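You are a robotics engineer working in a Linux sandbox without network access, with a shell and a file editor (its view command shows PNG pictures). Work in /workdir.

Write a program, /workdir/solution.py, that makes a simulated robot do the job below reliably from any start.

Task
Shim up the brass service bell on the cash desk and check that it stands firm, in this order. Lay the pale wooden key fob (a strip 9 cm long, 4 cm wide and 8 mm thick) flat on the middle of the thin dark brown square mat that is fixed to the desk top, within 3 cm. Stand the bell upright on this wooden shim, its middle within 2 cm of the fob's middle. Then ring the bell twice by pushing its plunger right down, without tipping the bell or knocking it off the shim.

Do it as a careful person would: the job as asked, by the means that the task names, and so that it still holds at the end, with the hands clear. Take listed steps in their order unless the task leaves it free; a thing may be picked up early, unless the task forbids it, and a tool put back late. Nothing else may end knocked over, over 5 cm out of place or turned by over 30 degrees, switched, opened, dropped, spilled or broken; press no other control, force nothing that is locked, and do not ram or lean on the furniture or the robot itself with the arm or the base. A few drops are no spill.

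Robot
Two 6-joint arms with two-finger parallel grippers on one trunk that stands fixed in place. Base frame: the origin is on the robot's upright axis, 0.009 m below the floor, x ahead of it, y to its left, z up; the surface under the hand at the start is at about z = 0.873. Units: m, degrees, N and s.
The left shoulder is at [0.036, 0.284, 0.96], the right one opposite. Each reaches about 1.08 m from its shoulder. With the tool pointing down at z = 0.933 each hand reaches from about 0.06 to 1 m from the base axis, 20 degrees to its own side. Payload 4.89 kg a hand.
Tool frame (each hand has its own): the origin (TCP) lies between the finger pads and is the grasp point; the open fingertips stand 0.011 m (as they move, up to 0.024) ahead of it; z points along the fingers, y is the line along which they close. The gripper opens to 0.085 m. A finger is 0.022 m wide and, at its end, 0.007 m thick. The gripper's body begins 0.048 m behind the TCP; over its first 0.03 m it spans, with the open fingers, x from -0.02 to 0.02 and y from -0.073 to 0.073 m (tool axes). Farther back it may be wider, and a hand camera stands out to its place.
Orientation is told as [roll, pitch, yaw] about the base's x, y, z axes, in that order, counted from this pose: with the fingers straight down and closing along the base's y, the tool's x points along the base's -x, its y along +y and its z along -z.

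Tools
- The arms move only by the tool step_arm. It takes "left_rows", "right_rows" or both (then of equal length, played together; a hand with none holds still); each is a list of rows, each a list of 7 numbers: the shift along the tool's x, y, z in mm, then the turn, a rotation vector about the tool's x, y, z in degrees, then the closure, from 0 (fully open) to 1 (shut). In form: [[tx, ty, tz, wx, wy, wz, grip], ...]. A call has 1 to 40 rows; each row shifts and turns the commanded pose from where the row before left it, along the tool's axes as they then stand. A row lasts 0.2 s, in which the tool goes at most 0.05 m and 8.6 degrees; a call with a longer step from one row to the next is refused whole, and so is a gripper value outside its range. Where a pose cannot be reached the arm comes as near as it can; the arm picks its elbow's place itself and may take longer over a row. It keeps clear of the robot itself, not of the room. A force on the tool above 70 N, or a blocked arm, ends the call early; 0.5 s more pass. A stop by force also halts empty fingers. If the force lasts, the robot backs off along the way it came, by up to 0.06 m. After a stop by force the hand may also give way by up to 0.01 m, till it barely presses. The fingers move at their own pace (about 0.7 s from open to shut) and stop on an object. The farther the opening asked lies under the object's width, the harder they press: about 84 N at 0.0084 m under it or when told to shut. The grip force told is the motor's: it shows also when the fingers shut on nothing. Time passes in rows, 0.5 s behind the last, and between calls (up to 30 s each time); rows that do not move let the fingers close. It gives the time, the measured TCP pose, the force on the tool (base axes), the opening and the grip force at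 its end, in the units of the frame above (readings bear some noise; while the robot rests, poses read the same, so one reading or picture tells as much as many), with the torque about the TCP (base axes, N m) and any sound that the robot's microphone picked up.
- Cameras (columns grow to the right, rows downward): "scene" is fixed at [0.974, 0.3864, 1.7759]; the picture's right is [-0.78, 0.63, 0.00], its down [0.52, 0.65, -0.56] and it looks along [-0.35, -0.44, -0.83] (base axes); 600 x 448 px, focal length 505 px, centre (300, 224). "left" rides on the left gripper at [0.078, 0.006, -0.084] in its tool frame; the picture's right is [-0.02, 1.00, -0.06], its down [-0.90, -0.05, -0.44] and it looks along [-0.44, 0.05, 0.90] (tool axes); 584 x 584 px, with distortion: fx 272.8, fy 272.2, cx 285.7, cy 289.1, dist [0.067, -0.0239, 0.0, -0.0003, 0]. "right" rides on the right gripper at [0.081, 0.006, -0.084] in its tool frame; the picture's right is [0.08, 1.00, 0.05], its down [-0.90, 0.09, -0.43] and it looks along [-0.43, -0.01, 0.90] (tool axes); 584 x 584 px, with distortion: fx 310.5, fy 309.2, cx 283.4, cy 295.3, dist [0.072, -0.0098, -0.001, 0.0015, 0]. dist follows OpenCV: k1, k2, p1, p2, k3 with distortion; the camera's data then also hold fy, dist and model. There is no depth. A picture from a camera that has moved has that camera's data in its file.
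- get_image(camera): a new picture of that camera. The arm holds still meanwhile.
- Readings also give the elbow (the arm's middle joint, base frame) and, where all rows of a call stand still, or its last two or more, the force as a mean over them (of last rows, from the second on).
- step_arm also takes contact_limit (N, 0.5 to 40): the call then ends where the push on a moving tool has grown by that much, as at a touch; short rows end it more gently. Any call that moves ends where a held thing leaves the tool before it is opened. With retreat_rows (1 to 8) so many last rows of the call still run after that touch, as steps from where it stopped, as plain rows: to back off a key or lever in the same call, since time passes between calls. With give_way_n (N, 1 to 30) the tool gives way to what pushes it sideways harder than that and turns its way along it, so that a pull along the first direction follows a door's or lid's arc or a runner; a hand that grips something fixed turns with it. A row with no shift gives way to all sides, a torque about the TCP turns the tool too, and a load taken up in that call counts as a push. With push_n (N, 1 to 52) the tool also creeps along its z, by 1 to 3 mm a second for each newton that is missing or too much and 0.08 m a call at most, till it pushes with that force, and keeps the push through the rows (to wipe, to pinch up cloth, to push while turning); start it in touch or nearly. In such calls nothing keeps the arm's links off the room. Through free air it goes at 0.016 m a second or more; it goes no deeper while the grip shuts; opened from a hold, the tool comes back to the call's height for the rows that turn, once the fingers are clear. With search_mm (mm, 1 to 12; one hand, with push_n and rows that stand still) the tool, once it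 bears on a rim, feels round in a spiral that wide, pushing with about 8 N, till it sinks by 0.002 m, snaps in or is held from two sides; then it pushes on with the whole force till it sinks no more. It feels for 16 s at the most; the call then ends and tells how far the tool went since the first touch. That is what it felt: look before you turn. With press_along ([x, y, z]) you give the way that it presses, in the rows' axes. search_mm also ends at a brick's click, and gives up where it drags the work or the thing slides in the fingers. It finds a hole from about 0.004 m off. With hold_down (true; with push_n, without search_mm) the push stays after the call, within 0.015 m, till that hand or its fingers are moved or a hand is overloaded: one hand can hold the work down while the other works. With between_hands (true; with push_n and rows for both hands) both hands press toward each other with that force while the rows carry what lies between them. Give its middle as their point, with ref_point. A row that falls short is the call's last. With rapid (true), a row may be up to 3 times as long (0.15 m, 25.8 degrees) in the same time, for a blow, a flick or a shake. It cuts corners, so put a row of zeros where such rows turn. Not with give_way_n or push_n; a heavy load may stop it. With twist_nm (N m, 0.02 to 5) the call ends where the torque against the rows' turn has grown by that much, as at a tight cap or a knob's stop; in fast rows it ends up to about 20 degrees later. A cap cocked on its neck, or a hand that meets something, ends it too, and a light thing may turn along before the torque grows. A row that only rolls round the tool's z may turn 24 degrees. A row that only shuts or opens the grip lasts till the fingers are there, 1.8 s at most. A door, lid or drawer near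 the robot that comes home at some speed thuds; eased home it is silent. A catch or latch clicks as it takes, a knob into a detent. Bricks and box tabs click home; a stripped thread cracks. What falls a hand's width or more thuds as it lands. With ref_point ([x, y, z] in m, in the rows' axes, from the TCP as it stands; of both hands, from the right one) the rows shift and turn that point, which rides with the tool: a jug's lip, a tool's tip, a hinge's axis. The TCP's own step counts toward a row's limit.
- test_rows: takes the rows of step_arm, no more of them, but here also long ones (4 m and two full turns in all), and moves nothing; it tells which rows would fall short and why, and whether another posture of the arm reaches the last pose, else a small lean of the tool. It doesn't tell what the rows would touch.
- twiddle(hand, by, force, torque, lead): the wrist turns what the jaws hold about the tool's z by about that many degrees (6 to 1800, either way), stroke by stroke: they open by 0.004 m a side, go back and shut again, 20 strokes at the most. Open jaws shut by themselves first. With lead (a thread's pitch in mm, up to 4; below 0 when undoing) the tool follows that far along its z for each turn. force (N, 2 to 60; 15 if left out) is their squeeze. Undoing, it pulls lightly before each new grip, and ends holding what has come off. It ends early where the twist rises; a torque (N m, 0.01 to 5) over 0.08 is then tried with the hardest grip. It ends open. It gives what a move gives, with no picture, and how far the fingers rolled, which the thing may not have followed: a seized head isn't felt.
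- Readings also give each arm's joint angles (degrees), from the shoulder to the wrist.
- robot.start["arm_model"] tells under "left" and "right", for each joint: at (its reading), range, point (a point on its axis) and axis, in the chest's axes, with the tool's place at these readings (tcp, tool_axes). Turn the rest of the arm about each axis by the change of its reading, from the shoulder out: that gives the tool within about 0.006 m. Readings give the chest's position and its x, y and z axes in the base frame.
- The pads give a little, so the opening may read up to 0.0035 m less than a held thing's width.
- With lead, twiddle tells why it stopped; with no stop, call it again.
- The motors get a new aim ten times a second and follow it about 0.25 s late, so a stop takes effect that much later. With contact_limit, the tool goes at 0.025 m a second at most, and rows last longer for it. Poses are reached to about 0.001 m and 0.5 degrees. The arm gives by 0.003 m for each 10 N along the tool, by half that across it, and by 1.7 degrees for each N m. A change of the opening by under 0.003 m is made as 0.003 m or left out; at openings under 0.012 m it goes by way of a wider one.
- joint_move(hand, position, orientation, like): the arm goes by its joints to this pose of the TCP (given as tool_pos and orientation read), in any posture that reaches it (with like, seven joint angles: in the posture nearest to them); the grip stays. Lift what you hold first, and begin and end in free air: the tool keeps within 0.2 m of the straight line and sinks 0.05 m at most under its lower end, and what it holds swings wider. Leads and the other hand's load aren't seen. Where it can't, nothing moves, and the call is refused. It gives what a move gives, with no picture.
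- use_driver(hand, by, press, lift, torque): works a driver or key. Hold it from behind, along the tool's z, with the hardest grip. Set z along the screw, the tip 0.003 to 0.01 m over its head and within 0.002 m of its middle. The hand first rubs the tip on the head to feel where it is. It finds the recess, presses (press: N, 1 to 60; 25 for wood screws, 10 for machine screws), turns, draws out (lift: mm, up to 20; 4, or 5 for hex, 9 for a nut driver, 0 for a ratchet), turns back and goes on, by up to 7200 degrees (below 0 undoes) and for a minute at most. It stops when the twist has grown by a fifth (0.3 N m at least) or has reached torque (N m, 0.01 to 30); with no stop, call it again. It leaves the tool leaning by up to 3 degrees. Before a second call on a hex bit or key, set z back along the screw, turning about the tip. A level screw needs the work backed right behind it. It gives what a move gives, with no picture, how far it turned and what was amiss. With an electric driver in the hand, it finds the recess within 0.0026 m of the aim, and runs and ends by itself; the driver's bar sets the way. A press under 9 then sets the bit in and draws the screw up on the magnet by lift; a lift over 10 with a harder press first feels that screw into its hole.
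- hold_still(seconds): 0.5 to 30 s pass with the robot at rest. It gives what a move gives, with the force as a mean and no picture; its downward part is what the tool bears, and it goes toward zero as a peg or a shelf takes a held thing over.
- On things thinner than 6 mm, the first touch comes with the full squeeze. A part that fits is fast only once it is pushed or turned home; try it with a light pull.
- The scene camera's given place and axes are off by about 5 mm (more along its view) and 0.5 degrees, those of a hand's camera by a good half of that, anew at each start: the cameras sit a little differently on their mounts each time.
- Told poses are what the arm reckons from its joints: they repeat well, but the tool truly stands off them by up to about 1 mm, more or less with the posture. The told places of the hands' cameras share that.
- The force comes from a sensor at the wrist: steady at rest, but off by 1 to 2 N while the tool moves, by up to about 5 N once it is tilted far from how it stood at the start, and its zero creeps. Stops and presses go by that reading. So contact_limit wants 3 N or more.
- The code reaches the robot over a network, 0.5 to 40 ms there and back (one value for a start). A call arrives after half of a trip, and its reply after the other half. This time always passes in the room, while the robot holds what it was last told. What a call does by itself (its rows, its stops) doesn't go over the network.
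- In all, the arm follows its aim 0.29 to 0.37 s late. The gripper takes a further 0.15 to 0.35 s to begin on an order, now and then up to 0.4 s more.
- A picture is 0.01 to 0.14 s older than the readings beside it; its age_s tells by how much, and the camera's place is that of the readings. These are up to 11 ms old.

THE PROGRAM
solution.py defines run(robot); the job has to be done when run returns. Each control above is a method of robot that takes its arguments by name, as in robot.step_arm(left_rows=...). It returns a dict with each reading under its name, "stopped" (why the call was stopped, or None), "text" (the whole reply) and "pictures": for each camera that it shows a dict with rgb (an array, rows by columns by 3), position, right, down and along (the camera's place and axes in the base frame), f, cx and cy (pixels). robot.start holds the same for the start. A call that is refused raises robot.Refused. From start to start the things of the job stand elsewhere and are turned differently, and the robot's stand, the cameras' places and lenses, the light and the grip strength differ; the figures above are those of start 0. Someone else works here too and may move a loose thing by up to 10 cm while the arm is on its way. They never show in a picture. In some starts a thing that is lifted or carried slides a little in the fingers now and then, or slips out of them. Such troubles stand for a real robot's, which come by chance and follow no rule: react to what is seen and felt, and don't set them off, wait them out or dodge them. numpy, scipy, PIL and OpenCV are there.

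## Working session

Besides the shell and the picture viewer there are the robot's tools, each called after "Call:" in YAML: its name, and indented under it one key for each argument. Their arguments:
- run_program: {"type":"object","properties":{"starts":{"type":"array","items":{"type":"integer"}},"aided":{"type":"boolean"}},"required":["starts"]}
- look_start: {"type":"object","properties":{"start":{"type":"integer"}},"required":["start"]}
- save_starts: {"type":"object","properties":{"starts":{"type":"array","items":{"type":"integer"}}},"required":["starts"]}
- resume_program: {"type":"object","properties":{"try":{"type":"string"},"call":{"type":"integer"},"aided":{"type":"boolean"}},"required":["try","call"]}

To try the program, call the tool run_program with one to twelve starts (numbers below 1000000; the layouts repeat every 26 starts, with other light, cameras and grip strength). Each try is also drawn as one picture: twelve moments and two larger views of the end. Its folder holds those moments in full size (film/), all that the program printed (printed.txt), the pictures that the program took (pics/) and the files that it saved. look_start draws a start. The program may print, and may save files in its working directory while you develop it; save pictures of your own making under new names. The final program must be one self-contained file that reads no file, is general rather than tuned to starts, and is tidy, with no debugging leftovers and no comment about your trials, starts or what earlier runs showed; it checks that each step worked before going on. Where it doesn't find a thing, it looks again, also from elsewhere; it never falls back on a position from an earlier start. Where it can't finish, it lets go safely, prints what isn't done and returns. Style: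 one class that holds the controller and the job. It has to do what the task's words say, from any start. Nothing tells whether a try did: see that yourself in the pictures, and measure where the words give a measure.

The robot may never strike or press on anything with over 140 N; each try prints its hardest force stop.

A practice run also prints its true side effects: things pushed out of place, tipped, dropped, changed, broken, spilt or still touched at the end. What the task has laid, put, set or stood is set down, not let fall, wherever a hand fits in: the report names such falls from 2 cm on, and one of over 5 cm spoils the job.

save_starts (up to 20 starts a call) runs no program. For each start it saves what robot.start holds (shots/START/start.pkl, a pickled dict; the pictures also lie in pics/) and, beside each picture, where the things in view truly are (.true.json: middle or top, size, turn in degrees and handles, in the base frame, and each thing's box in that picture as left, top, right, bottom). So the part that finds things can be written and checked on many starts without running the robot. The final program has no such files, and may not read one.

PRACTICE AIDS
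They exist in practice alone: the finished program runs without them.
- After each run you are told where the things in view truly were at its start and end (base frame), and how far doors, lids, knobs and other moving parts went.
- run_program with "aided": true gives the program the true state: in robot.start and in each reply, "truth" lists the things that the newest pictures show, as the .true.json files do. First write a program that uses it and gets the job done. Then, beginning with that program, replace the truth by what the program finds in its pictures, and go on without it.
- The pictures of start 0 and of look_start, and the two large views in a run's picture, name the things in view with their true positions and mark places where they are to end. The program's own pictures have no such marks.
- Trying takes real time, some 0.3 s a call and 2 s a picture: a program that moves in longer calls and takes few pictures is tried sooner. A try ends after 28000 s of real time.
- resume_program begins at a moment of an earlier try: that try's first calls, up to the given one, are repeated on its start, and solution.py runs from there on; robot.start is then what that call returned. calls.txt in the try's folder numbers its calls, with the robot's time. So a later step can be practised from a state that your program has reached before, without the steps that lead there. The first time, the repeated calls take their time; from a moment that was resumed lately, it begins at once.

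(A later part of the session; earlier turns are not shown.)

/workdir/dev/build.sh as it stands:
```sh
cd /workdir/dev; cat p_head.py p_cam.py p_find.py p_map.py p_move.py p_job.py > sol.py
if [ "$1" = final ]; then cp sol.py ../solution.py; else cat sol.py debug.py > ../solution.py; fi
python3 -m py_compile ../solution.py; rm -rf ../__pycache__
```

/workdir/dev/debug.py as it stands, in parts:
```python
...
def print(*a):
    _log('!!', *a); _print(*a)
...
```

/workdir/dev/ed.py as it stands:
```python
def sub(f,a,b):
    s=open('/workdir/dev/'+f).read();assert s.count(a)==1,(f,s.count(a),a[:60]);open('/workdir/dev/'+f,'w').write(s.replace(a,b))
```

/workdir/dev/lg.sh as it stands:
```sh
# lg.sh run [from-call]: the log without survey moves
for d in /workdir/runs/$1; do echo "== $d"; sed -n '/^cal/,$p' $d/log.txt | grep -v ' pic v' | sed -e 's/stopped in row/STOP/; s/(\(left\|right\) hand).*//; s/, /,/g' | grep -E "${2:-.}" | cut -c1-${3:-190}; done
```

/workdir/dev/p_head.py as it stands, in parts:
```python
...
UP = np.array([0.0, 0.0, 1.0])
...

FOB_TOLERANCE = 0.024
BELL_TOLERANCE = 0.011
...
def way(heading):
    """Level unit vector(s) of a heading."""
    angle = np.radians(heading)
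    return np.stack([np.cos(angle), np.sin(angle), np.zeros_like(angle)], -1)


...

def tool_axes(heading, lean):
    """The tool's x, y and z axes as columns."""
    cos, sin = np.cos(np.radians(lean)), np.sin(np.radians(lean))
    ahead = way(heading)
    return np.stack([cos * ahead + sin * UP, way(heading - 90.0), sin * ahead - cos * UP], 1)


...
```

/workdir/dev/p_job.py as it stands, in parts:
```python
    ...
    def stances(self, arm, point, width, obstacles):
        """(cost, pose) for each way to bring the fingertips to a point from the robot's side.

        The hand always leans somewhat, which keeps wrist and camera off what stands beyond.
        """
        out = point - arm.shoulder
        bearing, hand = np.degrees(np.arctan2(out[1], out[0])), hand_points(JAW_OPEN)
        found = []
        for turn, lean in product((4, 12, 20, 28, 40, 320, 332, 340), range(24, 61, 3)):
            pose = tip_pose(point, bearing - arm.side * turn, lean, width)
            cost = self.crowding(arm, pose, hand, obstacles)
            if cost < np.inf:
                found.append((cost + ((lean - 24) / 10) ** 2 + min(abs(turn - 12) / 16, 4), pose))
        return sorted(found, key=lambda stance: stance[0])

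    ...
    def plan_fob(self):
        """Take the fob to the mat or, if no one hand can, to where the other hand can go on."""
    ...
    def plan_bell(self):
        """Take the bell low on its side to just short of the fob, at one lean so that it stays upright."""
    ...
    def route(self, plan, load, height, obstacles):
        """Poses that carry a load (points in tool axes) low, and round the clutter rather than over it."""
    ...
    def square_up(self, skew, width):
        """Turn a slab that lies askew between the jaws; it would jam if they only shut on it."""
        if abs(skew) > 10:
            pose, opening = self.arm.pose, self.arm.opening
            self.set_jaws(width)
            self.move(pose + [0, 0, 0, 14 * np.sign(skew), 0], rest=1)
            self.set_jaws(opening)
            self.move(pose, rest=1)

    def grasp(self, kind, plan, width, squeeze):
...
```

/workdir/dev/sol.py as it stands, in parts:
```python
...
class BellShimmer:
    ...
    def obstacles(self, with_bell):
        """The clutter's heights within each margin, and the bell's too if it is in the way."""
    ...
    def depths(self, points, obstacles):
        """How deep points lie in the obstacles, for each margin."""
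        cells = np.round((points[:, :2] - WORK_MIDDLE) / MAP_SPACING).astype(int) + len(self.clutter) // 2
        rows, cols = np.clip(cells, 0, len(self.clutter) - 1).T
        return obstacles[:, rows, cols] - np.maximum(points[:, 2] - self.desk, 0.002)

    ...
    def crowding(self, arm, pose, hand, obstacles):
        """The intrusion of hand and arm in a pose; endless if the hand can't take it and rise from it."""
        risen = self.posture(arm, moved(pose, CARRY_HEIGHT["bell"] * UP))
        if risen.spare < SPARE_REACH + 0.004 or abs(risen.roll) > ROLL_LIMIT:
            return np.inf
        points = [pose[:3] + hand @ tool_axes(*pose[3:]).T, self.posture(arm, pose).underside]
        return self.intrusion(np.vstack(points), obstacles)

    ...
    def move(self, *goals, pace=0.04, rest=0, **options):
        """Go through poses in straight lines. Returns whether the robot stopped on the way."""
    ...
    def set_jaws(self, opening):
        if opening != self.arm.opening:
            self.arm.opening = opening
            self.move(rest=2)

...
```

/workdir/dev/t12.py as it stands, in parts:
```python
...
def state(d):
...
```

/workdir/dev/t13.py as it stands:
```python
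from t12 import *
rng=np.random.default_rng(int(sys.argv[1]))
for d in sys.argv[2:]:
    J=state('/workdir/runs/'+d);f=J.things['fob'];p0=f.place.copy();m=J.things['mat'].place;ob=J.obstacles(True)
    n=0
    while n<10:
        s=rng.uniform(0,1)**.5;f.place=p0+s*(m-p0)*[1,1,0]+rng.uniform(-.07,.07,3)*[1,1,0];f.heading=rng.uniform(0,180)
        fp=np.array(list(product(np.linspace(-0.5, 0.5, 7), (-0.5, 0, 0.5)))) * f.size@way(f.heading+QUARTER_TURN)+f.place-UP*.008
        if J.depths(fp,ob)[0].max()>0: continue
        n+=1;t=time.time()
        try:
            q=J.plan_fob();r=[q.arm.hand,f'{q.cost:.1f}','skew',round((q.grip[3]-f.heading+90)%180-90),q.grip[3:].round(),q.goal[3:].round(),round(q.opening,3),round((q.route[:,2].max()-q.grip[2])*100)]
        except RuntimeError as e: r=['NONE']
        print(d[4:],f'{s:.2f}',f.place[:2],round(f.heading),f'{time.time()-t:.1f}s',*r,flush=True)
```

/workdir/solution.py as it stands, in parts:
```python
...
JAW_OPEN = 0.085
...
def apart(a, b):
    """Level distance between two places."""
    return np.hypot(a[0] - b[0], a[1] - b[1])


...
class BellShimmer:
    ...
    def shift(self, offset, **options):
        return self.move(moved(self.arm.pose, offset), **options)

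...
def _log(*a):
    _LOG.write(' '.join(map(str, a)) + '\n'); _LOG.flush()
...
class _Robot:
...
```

```bash
cd /workdir/dev; for s in 14 10; do sh lg.sh 012_start$s '^plan|^!!|w 0.0[34][0-9]* [1-9][0-9]\.' 200 | sed "s/('b.*//; s/ q [^(]*/ /" | awk '/^plan/{n=0} {n++; if(n<=5||/^!!/)print}'; done
```

```text
== /workdir/runs/012_start14
plan fob left cost 1.2 grip [-118.   18.] goal [-32.  24.] open 0.059 lift [42 54 54 55 51 52 52 45 45 46 46 46 47]
  c36 t84.9 l n2 [0.5588,-0.1695,0.9192] [-118.   18.] F [1.5,0.1,0.0] w 0.0387 58.8 ('f',[0.561,-0.167,0.896],0,62.0) 
  c37 t86.1 l n3 [0.5588,-0.1705,0.9549] [-118.   18.] F [1.2,0.1,-1.1] w 0.0387 59.2 ('f',[0.56,-0.168,0.932],0,62.0) 
  c38 t92.2 l n27 [0.9531,0.094,0.9588] [-32.  24.] F [1.1,0.6,-0.1] w 0.0387 58.9 ('f',[0.952,0.095,0.936],6,148.0) 
  c39 t95.6 l n17 [0.953,0.0939,0.9256] [-32.  24.] F [2.3,0.3,1.2] w 0.0387 59.4 ('f',[0.952,0.094,0.902],5,148.0) 
plan fob left cost 0.0 grip [-32.  24.] goal [-32.  24.] open 0.06 lift [40]
  c56 t123.3 l n2 [0.9535,0.0938,0.9216] [-32.  24.] F [1.2,1.0,0.0] w 0.0387 59.2 ('f',[0.952,0.094,0.898],0,148.0) 
  c57 t124.5 l n3 [0.9533,0.094,0.955] [-32.  24.] F [1.8,0.7,0.0] w 0.0387 59.8 ('f',[0.952,0.095,0.932],1,148.0) 
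  c58 t125.8 l n3 [0.9529,0.0939,0.9581] [-32.  24.] F [1.5,0.5,-0.7] w 0.0387 58.9 ('f',[0.952,0.095,0.935],1,148.0) 
  c59 t129.5 l n17 [0.9534,0.0935,0.9218] [-32.  24.] F [1.5,0.3,1.3] w 0.0387 59.9 ('f',[0.952,0.094,0.899],0,148.0) 
plan fob left cost 14.1 grip [-60.  24.] goal [-32.  24.] open 0.077 lift [40 41 41]
  c75 t154.8 l n2 [0.9544,0.0915,0.9262] [-60.  24.] F [-0.5,2.1,7.0] w 0.042 30.4 ('f',[0.953,0.093,0.9],4,142.0) 
!! the arm was STOP 4 
plan fob left cost 7.1 grip [-61.  24.] goal [-32.  24.] open 0.067 lift [40 41 41]
  c90 t180.8 l n2 [0.9587,0.0921,0.9221] [-61.  24.] F [1.4,1.3,1.4] w 0.042 33.6 ('f',[0.956,0.094,0.899],1,131.0) 
  c91 t182.2 l n4 [0.9536,0.0942,0.9222] [-75.  24.] F [2.7,0.4,2.4] w 0.0416 32.0 ('f',[0.952,0.096,0.899],1,116.0) 
  c94 t187.4 l n2 [0.9594,0.0928,0.9217] [-61.  24.] F [1.3,1.0,-0.1] w 0.0387 59.9 ('f',[0.956,0.1,0.898],0,118.0) 
  c95 t188.6 l n3 [0.9584,0.0934,0.9538] [-61.  24.] F [1.3,0.5,-0.7] w 0.0387 59.7 ('f',[0.955,0.1,0.93],0,118.0) 
plan fob left cost 84.0 grip [-33.  24.] goal [-32.  24.] open 0.06 lift [40]
  c113 t219.6 l n2 [0.9505,0.0962,0.9214] [-33.  24.] F [0.9,1.1,0.0] w 0.0387 59.2 ('f',[0.948,0.097,0.898],0,147.0) 
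  c114 t220.9 l n3 [0.9494,0.0969,0.9543] [-33.  24.] F [0.9,1.0,0.4] w 0.0387 58.8 ('f',[0.948,0.098,0.931],0,146.0) 
  c115 t222.1 l n3 [0.9535,0.0942,0.9583] [-32.  24.] F [1.1,1.2,-0.1] w 0.0387 59.4 ('f',[0.952,0.095,0.935],0,147.0) 
  c116 t225.9 l n17 [0.9545,0.0938,0.9215] [-32.  24.] F [0.9,1.4,1.5] w 0.0387 59.3 ('f',[0.953,0.095,0.898],0,147.0) 
plan fob left cost 14.1 grip [-61.  24.] goal [-32.  24.] open 0.077 lift [40 41 41]
!! the arm was STOP 1 
plan fob left cost 7.0 grip [-28.  24.] goal [-32.  24.] open 0.067 lift [40]
  c146 t274.4 l n2 [0.9569,0.0931,0.9222] [-29.  24.] F [1.0,0.4,3.0] w 0.0416 29.2 ('f',[0.956,0.094,0.899],0,140.0) 
  c147 t275.9 l n4 [0.9566,0.0938,0.9224] [-15.  24.] F [1.5,-0.5,3.8] w 0.0416 28.6 ('f',[0.955,0.095,0.899],1,153.0) 
  c150 t281.3 l n2 [0.9571,0.0942,0.9217] [-29.  24.] F [1.0,0.7,0.7] w 0.0396 59.1 ('f',[0.955,0.095,0.898],0,153.0) 
  c151 t282.5 l n3 [0.9567,0.0944,0.9533] [-28.  24.] F [0.8,0.9,-0.4] w 0.0396 59.3 ('f',[0.955,0.095,0.93],0,153.0) 
== /workdir/runs/012_start10
plan fob right cost 3.6 grip [168.  18.] goal [33. 30.] open 0.062 lift [54 77 77 64 57 52 52 48 49 49 50 51 52 52]
  c39 t93.8 r n2 [0.4822,-0.0027,0.9608] [168.  18.] F [0.3,-0.7,-0.6] w 0.0413 59.1 ('f',[0.488,-0.004,0.939],0,-12.0) 
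  c40 t95.2 r n4 [0.482,-0.0028,1.0091] [168.  18.] F [-0.2,-0.3,-1.1] w 0.0413 58.8 ('f',[0.487,-0.004,0.988],0,-12.0) 
  c41 t101.5 r n28 [0.9804,-0.0594,1.0068] [33. 30.] F [-1.3,0.2,-0.1] w 0.0413 58.4 ('f',[0.98,-0.06,0.985],12,-147.0) 
  c42 t105.0 r n19 [0.9803,-0.0596,0.9726] [33. 30.] F [-0.7,0.0,0.6] w 0.0413 58.5 ('f',[0.98,-0.06,0.951],12,-147.0) 
plan fob right cost 0.4 grip [33. 30.] goal [33. 30.] open 0.062 lift [40]
  c59 t133.5 r n2 [0.9818,-0.0607,0.9626] [33. 30.] F [-1.5,0.2,-0.2] w 0.0413 58.7 ('f',[0.981,-0.062,0.941],0,-147.0) 
  c60 t134.7 r n3 [0.9804,-0.0609,0.9975] [33. 30.] F [-1.0,-0.3,-0.6] w 0.0413 58.6 ('f',[0.979,-0.062,0.976],0,-147.0) 
  c61 t136.0 r n3 [0.9815,-0.0592,1.0015] [33. 30.] F [-0.9,-0.7,-0.6] w 0.0413 59.0 ('f',[0.981,-0.06,0.98],0,-147.0) 
  c62 t139.6 r n16 [0.9824,-0.059,0.9629] [33. 30.] F [-1.3,0.2,0.9] w 0.0413 58.6 ('f',[0.981,-0.06,0.941],0,-147.0) 
plan fob right cost 15.0 grip [61. 42.] goal [33. 30.] open 0.079 lift [44 49 51]
  c78 t165.2 r n2 [0.9813,-0.0611,0.9626] [61. 42.] F [-2.5,-0.1,1.8] w 0.0421 16.3 ('f',[0.979,-0.063,0.941],0,-125.0) 
  c79 t167.3 r n4 [0.9748,-0.0638,0.9623] [75. 42.] F [-1.2,-0.2,-0.4] w 0.0421 16.1 ('f',[0.974,-0.067,0.941],0,-109.0) 
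  c82 t172.9 r n2 [0.9811,-0.0605,0.962] [61. 42.] F [-1.8,-0.3,-0.4] w 0.0417 58.5 ('f',[0.978,-0.068,0.941],0,-116.0) 
  c83 t174.2 r n3 [0.9802,-0.0609,0.9969] [61. 42.] F [-1.3,-1.0,-1.2] w 0.0417 58.6 ('f',[0.977,-0.069,0.976],0,-116.0) 
plan fob right cost 7.4 grip [48. 30.] goal [33. 30.] open 0.069 lift [40 42]
  c102 t207.4 r n2 [0.9764,-0.064,0.9625] [49. 30.] F [-1.1,0.1,-0.3] w 0.0413 17.3 ('f',[0.975,-0.066,0.941],0,-132.0) 
  c103 t208.8 r n4 [0.9699,-0.066,0.9627] [63. 30.] F [-1.0,0.3,-0.1] w 0.0413 16.6 ('f',[0.969,-0.068,0.941],0,-118.0) 
  c106 t214.2 r n2 [0.9758,-0.0636,0.9634] [49. 30.] F [-1.7,-0.7,2.4] w 0.0417 57.9 ('f',[0.971,-0.07,0.941],0,-128.0) 
  c107 t215.5 r n3 [0.9757,-0.0645,0.996] [48. 30.] F [-1.0,-0.6,-1.0] w 0.0417 58.6 ('f',[0.971,-0.071,0.974],0,-128.0) 
plan fob right cost 51.5 grip [22. 24.] goal [33. 30.] open 0.069 lift [40 44]
  c125 t246.8 r n2 [0.9685,-0.07,0.9633] [22. 24.] F [-0.5,0.7,2.4] w 0.0413 16.8 ('f',[0.975,-0.068,0.941],0,-157.0) 
  c126 t247.9 r n4 [0.9688,-0.0703,0.9633] [ 8. 24.] F [-1.0,0.3,2.7] w 0.0413 16.1 ('f',[0.976,-0.068,0.941],0,-162.0) 
!! the arm fell short of a pose
  c127 t249.8 r n6 [0.9462,-0.0791,1.0736] [18. 24.] F [-0.4,0.9,-0.7] w 0.0413 16.1 ('f',[0.953,-0.077,1.052],0,-162.0) 
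plan fob right cost 14.4 grip [43. 30.] goal [33. 30.] open 0.08 lift [40 43]
  c140 t271.0 r n2 [0.9545,-0.0735,0.965] [44. 30.] F [-1.6,0.0,4.0] w 0.0425 16.8 ('f',[0.953,-0.075,0.941],0,-144.0) 
  c141 t272.5 r n4 [0.9543,-0.0744,0.9651] [58. 30.] F [-1.8,-0.5,3.1] w 0.0421 15.3 ('f',[0.953,-0.076,0.941],0,-129.0) 
  c144 t277.4 r n2 [0.9546,-0.0737,0.963] [44. 30.] F [-1.0,0.5,2.6] w 0.0421 57.7 ('f',[0.953,-0.076,0.941],0,-133.0) 
  c145 t278.7 r n3 [0.9537,-0.0746,0.9931] [43. 30.] F [-1.1,0.1,-0.7] w 0.0421 57.7 ('f',[0.952,-0.077,0.972],0,-133.0) 
plan fob right cost 9.4 grip [23. 30.] goal [33. 30.] open 0.069 lift [40 42]
  c163 t308.8 r n2 [0.9721,-0.0684,0.9633] [23. 30.] F [-0.7,0.0,2.5] w 0.0417 16.4 ('f',[0.982,-0.064,0.941],0,-155.0) 
  c164 t309.9 r n4 [0.9717,-0.0681,0.9633] [ 9. 30.] F [-0.7,0.0,2.1] w 0.0413 15.7 ('f',[0.982,-0.065,0.941],0,-160.0) 
!! the arm fell short of a pose
  c165 t311.7 r n6 [0.97,-0.0705,1.0726] [18. 30.] F [-1.2,0.2,-0.6] w 0.0413 16.4 ('f',[0.98,-0.067,1.051],0,-160.0) 
```

```bash
cd /workdir/dev; python3 - <<'E'
from ed import sub
sub('p_job.py','''            self.set_jaws(width)
            self.move(pose + [0, 0, 0, 14 * np.sign(skew), 0], rest=1)
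            self.set_jaws(opening)
            self.move(pose, rest=1)
''','''            try:
                self.set_jaws(width - 0.002)
                self.move(turned(pose, SQUARING_TURN * np.sign(skew)), rest=1)
            finally:
                self.set_jaws(opening)
            self.move(pose, rest=1)
''')
sub('p_job.py','''                cost = self.crowding(arm, pose, hand, obstacles)
                if cost < np.inf:
                    cost += 1.5''','''                cost = max(self.crowding(arm, turned(pose, turn), hand, obstacles)
                           for turn in {0.0, SQUARING_TURN * np.sign(skew)})
                if cost < np.inf:
                    cost += 1.5''')
sub('p_head.py','''def tool_axes''','''def turned(pose, angle):
    return pose + [0.0, 0.0, 0.0, angle, 0.0]


def tool_axes''')
sub('p_head.py','''FOB_TOLERANCE =''','''SQUARING_TURN = 14.0  # about the skew at which the fob jams between shutting jaws
FOB_TOLERANCE =''')
E
(python3 t13.py 1 010_start34 010_start39 010_start27 009_start5 > /tmp/a.txt &  python3 t13.py 2 010_start33 010_start29 010_start41 009_start4 > /tmp/b.txt; wait); cat /tmp/a.txt /tmp/b.txt | awk '{for(i=1;i<=NF;i++) if($i=="left"||$i=="right"){ if($(i+1)>22) print; break}} /NONE/{print}'
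cat > t14.py <<'E'
from t12 import *
rng=np.random.default_rng(int(sys.argv[1]))
for d in sys.argv[2:]:
    J=state('/workdir/runs/'+d);J.arm=J.plan_fob().arm;f=J.things['bell'];p0=f.place.copy();m=J.things['mat'].place;ob=J.obstacles(False);J.things['fob'].place=m+UP*.008
    n=0
    while n<10:
        f.place=p0+rng.uniform(.05,.1)*way(rng.uniform(0,360))
        fp=f.size[0]*way(np.arange(0,360,20.))+f.place
        if J.depths(fp,ob)[0].max()>0: continue
        n+=1;t=time.time()
        try:
            q=J.plan_bell();r=[q.arm.hand,f'{q.cost:.1f}',q.grip[3:].round(),q.goal[3:].round(),round((q.route[:,2].max()-q.grip[2])*100)]
        except RuntimeError as e: r=['NONE']
        print(d[4:],(f.place-p0)[:2],f'{time.time()-t:.1f}s',*r,flush=True)
E
(python3 t14.py 1 010_start34 010_start39 010_start27 009_start5 > /tmp/a.txt &  python3 t14.py 2 010_start33 010_start29 010_start41 009_start4 > /tmp/b.txt; wait); cat /tmp/a.txt /tmp/b.txt | awk '{for(i=1;i<=NF;i++) if($i=="left"||$i=="right"){ if($(i+1)>12||$NF>5) print; break}} /NONE/{print}'
```

```text
start34 0.72 [ 0.945 -0.01 ] 56 1.6s right 34.2 skew 0 [56. 42.] [42. 54.] 0.059 5
start39 0.81 [0.925 0.009] 146 1.5s right 29.8 skew 14 [340.  36.] [361.  51.] 0.07 5
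start39 0.87 [0.981 0.013] 90 1.3s right 36.5 skew -28 [62. 48.] [25. 45.] 0.081 5
start33 0.80 [1.022 0.013] 34 1.3s right 54.9 skew 0 [34. 42.] [37. 60.] 0.059 5
start33 0.58 [ 0.874 -0.103] 7 1.9s left 31.1 skew 0 [-353.   42.] [-361.   48.] 0.049 8
start33 0.99 [1.047 0.071] 35 1.2s NONE
start33 0.41 [ 0.758 -0.089] 4 2.6s left 23.0 skew 0 [-356.    0.] [-361.   48.] 0.059 9
start29 0.29 [ 0.693 -0.131] 125 3.3s right 24.5 skew -14 [111.   0.] [38. 30.] 0.055 10
start41 0.51 [0.723 0.027] 171 3.0s left 22.2 skew 14 [-175.    6.] [-27.  24.] 0.066 8
start4 0.50 [0.766 0.02 ] 12 2.6s left 31.7 skew 0 [-348.    0.] [-347.   24.] 0.049 8
start39 [-0.051 -0.009] 0.2s right 12.1 [73. 48.] [25. 48.] 3
start39 [-0.092 -0.005] 0.3s right 13.3 [121.  48.] [25. 48.] 3
start5 [-0.063 -0.069] 1.2s left 5.0 [-179.   27.] [-23.  27.] 9
start4 [-0.078 -0.039] 1.1s left 2.0 [-111.   27.] [-27.  27.] 9
```

```bash
cd /workdir/dev; cat > inj2.py <<'E'

class _Inj(_Debug):
    once = set()
    def first(s, key):
        if key in s.once: return False
        s.once.add(key); _log('INJECT', key); return True
    def find(s, kind, *a, **k):
        if kind == 'bell' and s.first('survey'): return None
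        if kind == 'bell' and 'drop' in s.once and s.first('lost'): return None
        return super().find(kind, *a, **k)
    def best_routed(s, plans, thing, *a):
        if thing.kind == 'fob' and 'detour' not in s.once:
            plans = [p for p in plans if apart(p.goal, s.things['mat'].place) > 0.06]
        return super().best_routed(plans, thing, *a)
    def release(s):
        s.first('detour'); super().release()
    def confirm(s, th, *a, **k):
        if s.held and th.kind == 'fob' and s.first('fobgone'): return None
        if s.held and th.kind == 'bell' and s.first('drop'):
            s.shift(0.022 * way(s.arm.pose[3] + 90)); s.set_jaws(JAW_OPEN)
        return super().confirm(th, *a, **k)
def run(robot):
    r = _Robot(robot); r.job = _Inj(r); r.job.run()
E
sh build.sh; cat inj2.py >> ../solution.py
```

```text
(no output)
```

Call:
run_program:
  starts: [4,9,7]
  aided: true

```text
start 4: the program ran to its end; ended at 407 s after 214 calls; force stops 0; side effects: none; picture: runs/013_start4/film.png
truly, at the start (base frame, m): wooden key fob middle [0.571, -0.118, 0.88], turned 42.0 degrees; label deactivator pad top [0.936, 0.177, 0.878], turned -42.0 degrees; service bell middle [0.744, 0.076, 0.897], turned -27.0 degrees; service bell plunger middle [0.744, 0.076, 0.925], slid to -0.0 (shut 0.0, open 0.003); near desk security case lid middle [0.674, -0.2, 0.935], turned to -0.0 degrees (shut 0.0, open 105.0); sunglasses middle [0.676, -0.193, 0.901], turned -17.0 degrees; security case middle [0.674, -0.2, 0.904], turned -17.0 degrees; rubber stamp middle [0.63, -0.019, 0.914], turned -29.0 degrees; ink pad middle [0.75, -0.07, 0.883], turned -95.0 degrees; bearing box middle [0.531, 0.012, 0.888], turned 28.0 degrees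; gift card middle [0.461, -0.017, 0.877], turned 87.0 degrees; surf wax box middle [0.58, 0.154, 0.888], turned 77.0 degrees; sunblock tin middle [0.711, 0.234, 0.887], turned -42.0 degrees; loyalty card middle [0.842, 0.002, 0.876], turned 48.0 degrees; bank card middle [0.799, 0.264, 0.877], turned -26.0 degrees
truly, at the end (base frame, m): wooden key fob middle [0.941, 0.181, 0.882], turned 153.0 degrees; label deactivator pad top [0.936, 0.177, 0.878], turned -42.0 degrees; service bell middle [0.942, 0.179, 0.907], turned -18.0 degrees; service bell plunger middle [0.942, 0.179, 0.935], slid to -0.0 (shut 0.0, open 0.003); surf wax box middle [0.58, 0.154, 0.888], turned 77.0 degrees; sunblock tin middle [0.711, 0.234, 0.887], turned -42.0 degrees; bank card middle [0.799, 0.264, 0.877], turned -26.0 degrees; bearing box middle [0.531, 0.012, 0.888], turned 28.0 degrees; rubber stamp middle [0.63, -0.019, 0.914], turned -29.0 degrees; gift card middle [0.461, -0.017, 0.877], turned 87.0 degrees
truly, parts that move: service bell plunger slides from 0 (shut) to 3 (open) mm: -0 at the start, -0 to 2.9 on the way, -0 at the end; near desk security case lid turns from 0 (shut) to 105 (open) degrees: -0 at the start, -0 to -0 on the way, -0 at the end
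Trouble: not found on the desk: bell.
Trouble: the fob does not lie on the middle of the mat yet.
Trouble: the fob is no longer seen on the middle of the mat.
Trouble: the bell slipped out of the fingers.
Done: the bell is shimmed and has rung twice.

start 9: the program ran to its end; ended at 446 s after 257 calls; force stops 0; side effects: none; picture: runs/013_start9/film.png
truly, at the start (base frame, m): wooden key fob middle [0.5, 0.067, 0.949], turned -16.0 degrees; label deactivator pad top [0.983, -0.047, 0.947], turned -94.0 degrees; service bell middle [0.788, 0.037, 0.968], turned -82.0 degrees; service bell plunger middle [0.788, 0.037, 0.998], slid to -0.0 (shut 0.0, open 0.003); near desk security case lid middle [0.501, -0.095, 1.008], turned to -0.0 degrees (shut 0.0, open 105.0); sunglasses middle [0.51, -0.094, 0.972], turned -86.0 degrees; security case middle [0.501, -0.095, 0.975], turned -86.0 degrees; gift card middle [0.511, 0.189, 0.946], turned 42.0 degrees; ink pad middle [0.665, -0.094, 0.953], turned -101.0 degrees; rubber stamp middle [0.601, 0.061, 0.986], turned -77.0 degrees; bearing box middle [0.621, 0.257, 0.958], turned -10.0 degrees; surf wax box middle [0.709, 0.145, 0.977], turned 48.0 degrees; loyalty card middle [0.772, -0.084, 0.946], turned -4.0 degrees
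truly, at the end (base frame, m): wooden key fob middle [0.982, -0.046, 0.952], turned -154.0 degrees; label deactivator pad top [0.983, -0.047, 0.947], turned -94.0 degrees; service bell middle [0.982, -0.047, 0.979], turned -109.0 degrees; service bell plunger middle [0.982, -0.047, 1.009], slid to -0.0 (shut 0.0, open 0.003); near desk security case lid middle [0.501, -0.095, 1.008], turned to -0.0 degrees (shut 0.0, open 105.0); sunglasses middle [0.51, -0.094, 0.972], turned -86.0 degrees; security case middle [0.501, -0.095, 0.975], turned -86.0 degrees; ink pad middle [0.665, -0.095, 0.953], turned -101.0 degrees; loyalty card middle [0.772, -0.084, 0.946], turned -4.0 degrees; twenty dollar banknote middle [0.85, -0.433, 0.946], its own corners [[0.772, -0.393, 0.946], [0.767, -0.461, 0.945], [0.928, -0.473, 0.946], [0.933, -0.405, 0.945]], 100% lying open
truly, parts that move: service bell plunger slides from 0 (shut) to 3 (open) mm: -0 at the start, -0 to -0 on the way, -0 at the end; near desk security case lid turns from 0 (shut) to 105 (open) degrees: -0 at the start, -0 to -0 on the way, -0 at the end
Trouble: not found on the desk: bell.
Trouble: the fob does not lie on the middle of the mat yet.
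Trouble: the fob is no longer seen on the middle of the mat.
Trouble: the bell slipped out of the fingers.
Trouble: the fob is no longer seen on the middle of the mat.
Done: the bell is shimmed and has rung twice.

start 7: the program ran to its end; ended at 1001 s after 492 calls; force stops 0; side effects: none; picture: runs/013_start7/film.png
truly, at the start (base frame, m): wooden key fob middle [0.637, -0.203, 0.877], turned 55.0 degrees; label deactivator pad top [1.041, 0.037, 0.875], turned -50.0 degrees; service bell middle [0.863, -0.033, 0.894], turned -61.0 degrees; service bell plunger middle [0.863, -0.033, 0.921], slid to -0.0 (shut 0.0, open 0.003); near desk security case lid middle [0.725, -0.317, 0.93], turned to -0.0 degrees (shut 0.0, open 105.0); security case middle [0.724, -0.317, 0.901], turned -60.0 degrees; sunglasses middle [0.731, -0.314, 0.897], turned -60.0 degrees; rubber stamp middle [0.738, -0.154, 0.91], turned -37.0 degrees; gift card middle [0.512, -0.06, 0.874], turned 82.0 degrees; bearing box middle [0.611, -0.023, 0.884], turned 13.0 degrees; ink pad middle [0.859, -0.223, 0.88], turned -37.0 degrees; surf wax box middle [0.767, 0.057, 0.886], turned 18.0 degrees; sunblock tin middle [0.829, 0.149, 0.885], turned 3.0 degrees
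truly, at the end (base frame, m): wooden key fob middle [1.037, -0.088, 0.877], turned -164.0 degrees; label deactivator pad top [1.041, 0.037, 0.875], turned -50.0 degrees; service bell middle [1.022, -0.041, 0.899], turned -11.0 degrees; service bell plunger middle [1.022, -0.039, 0.926], slid to -0.0 (shut 0.0, open 0.003); sunblock tin middle [0.829, 0.149, 0.885], turned 3.0 degrees; surf wax box middle [0.768, 0.057, 0.886], turned 18.0 degrees; bearing box middle [0.611, -0.023, 0.884], turned 13.0 degrees
truly, parts that move: service bell plunger slides from 0 (shut) to 3 (open) mm: -0 at the start, -0 to -0 on the way, -0 at the end; near desk security case lid turns from 0 (shut) to 105 (open) degrees: -0 at the start, -0 to -0 on the way, -0 at the end
Trouble: not found on the desk: bell.
Trouble: the fob does not lie on the middle of the mat yet.
Trouble: the fob is no longer seen on the middle of the mat.
Trouble: the bell slipped out of the fingers.
Trouble: the fob has moved.
Trouble: the fob has moved.
Trouble: the fob is not where it was.
Trouble: the fob has moved.
Trouble: the fob has moved.
Trouble: the jaws did not get the fob.
Trouble: the fob is not where it was.
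Trouble: the fob has moved.
Trouble: the fob has moved.
Trouble: the fob is not where it was.
Trouble: the jaws did not get the fob.
Trouble: the fob has moved.
Trouble: the fob has moved.
Trouble: the arm fell short of a pose.
Trouble: the fob is not where it was.
Trouble: the fob is not where it was.
Trouble: the fob is not where it was.
Trouble: the fob has moved.
Trouble: the fob is not where it was.
Trouble: the fob has moved.
Not done: lay the fob on the mat; stand the bell on the fob; ring the bell twice.
```

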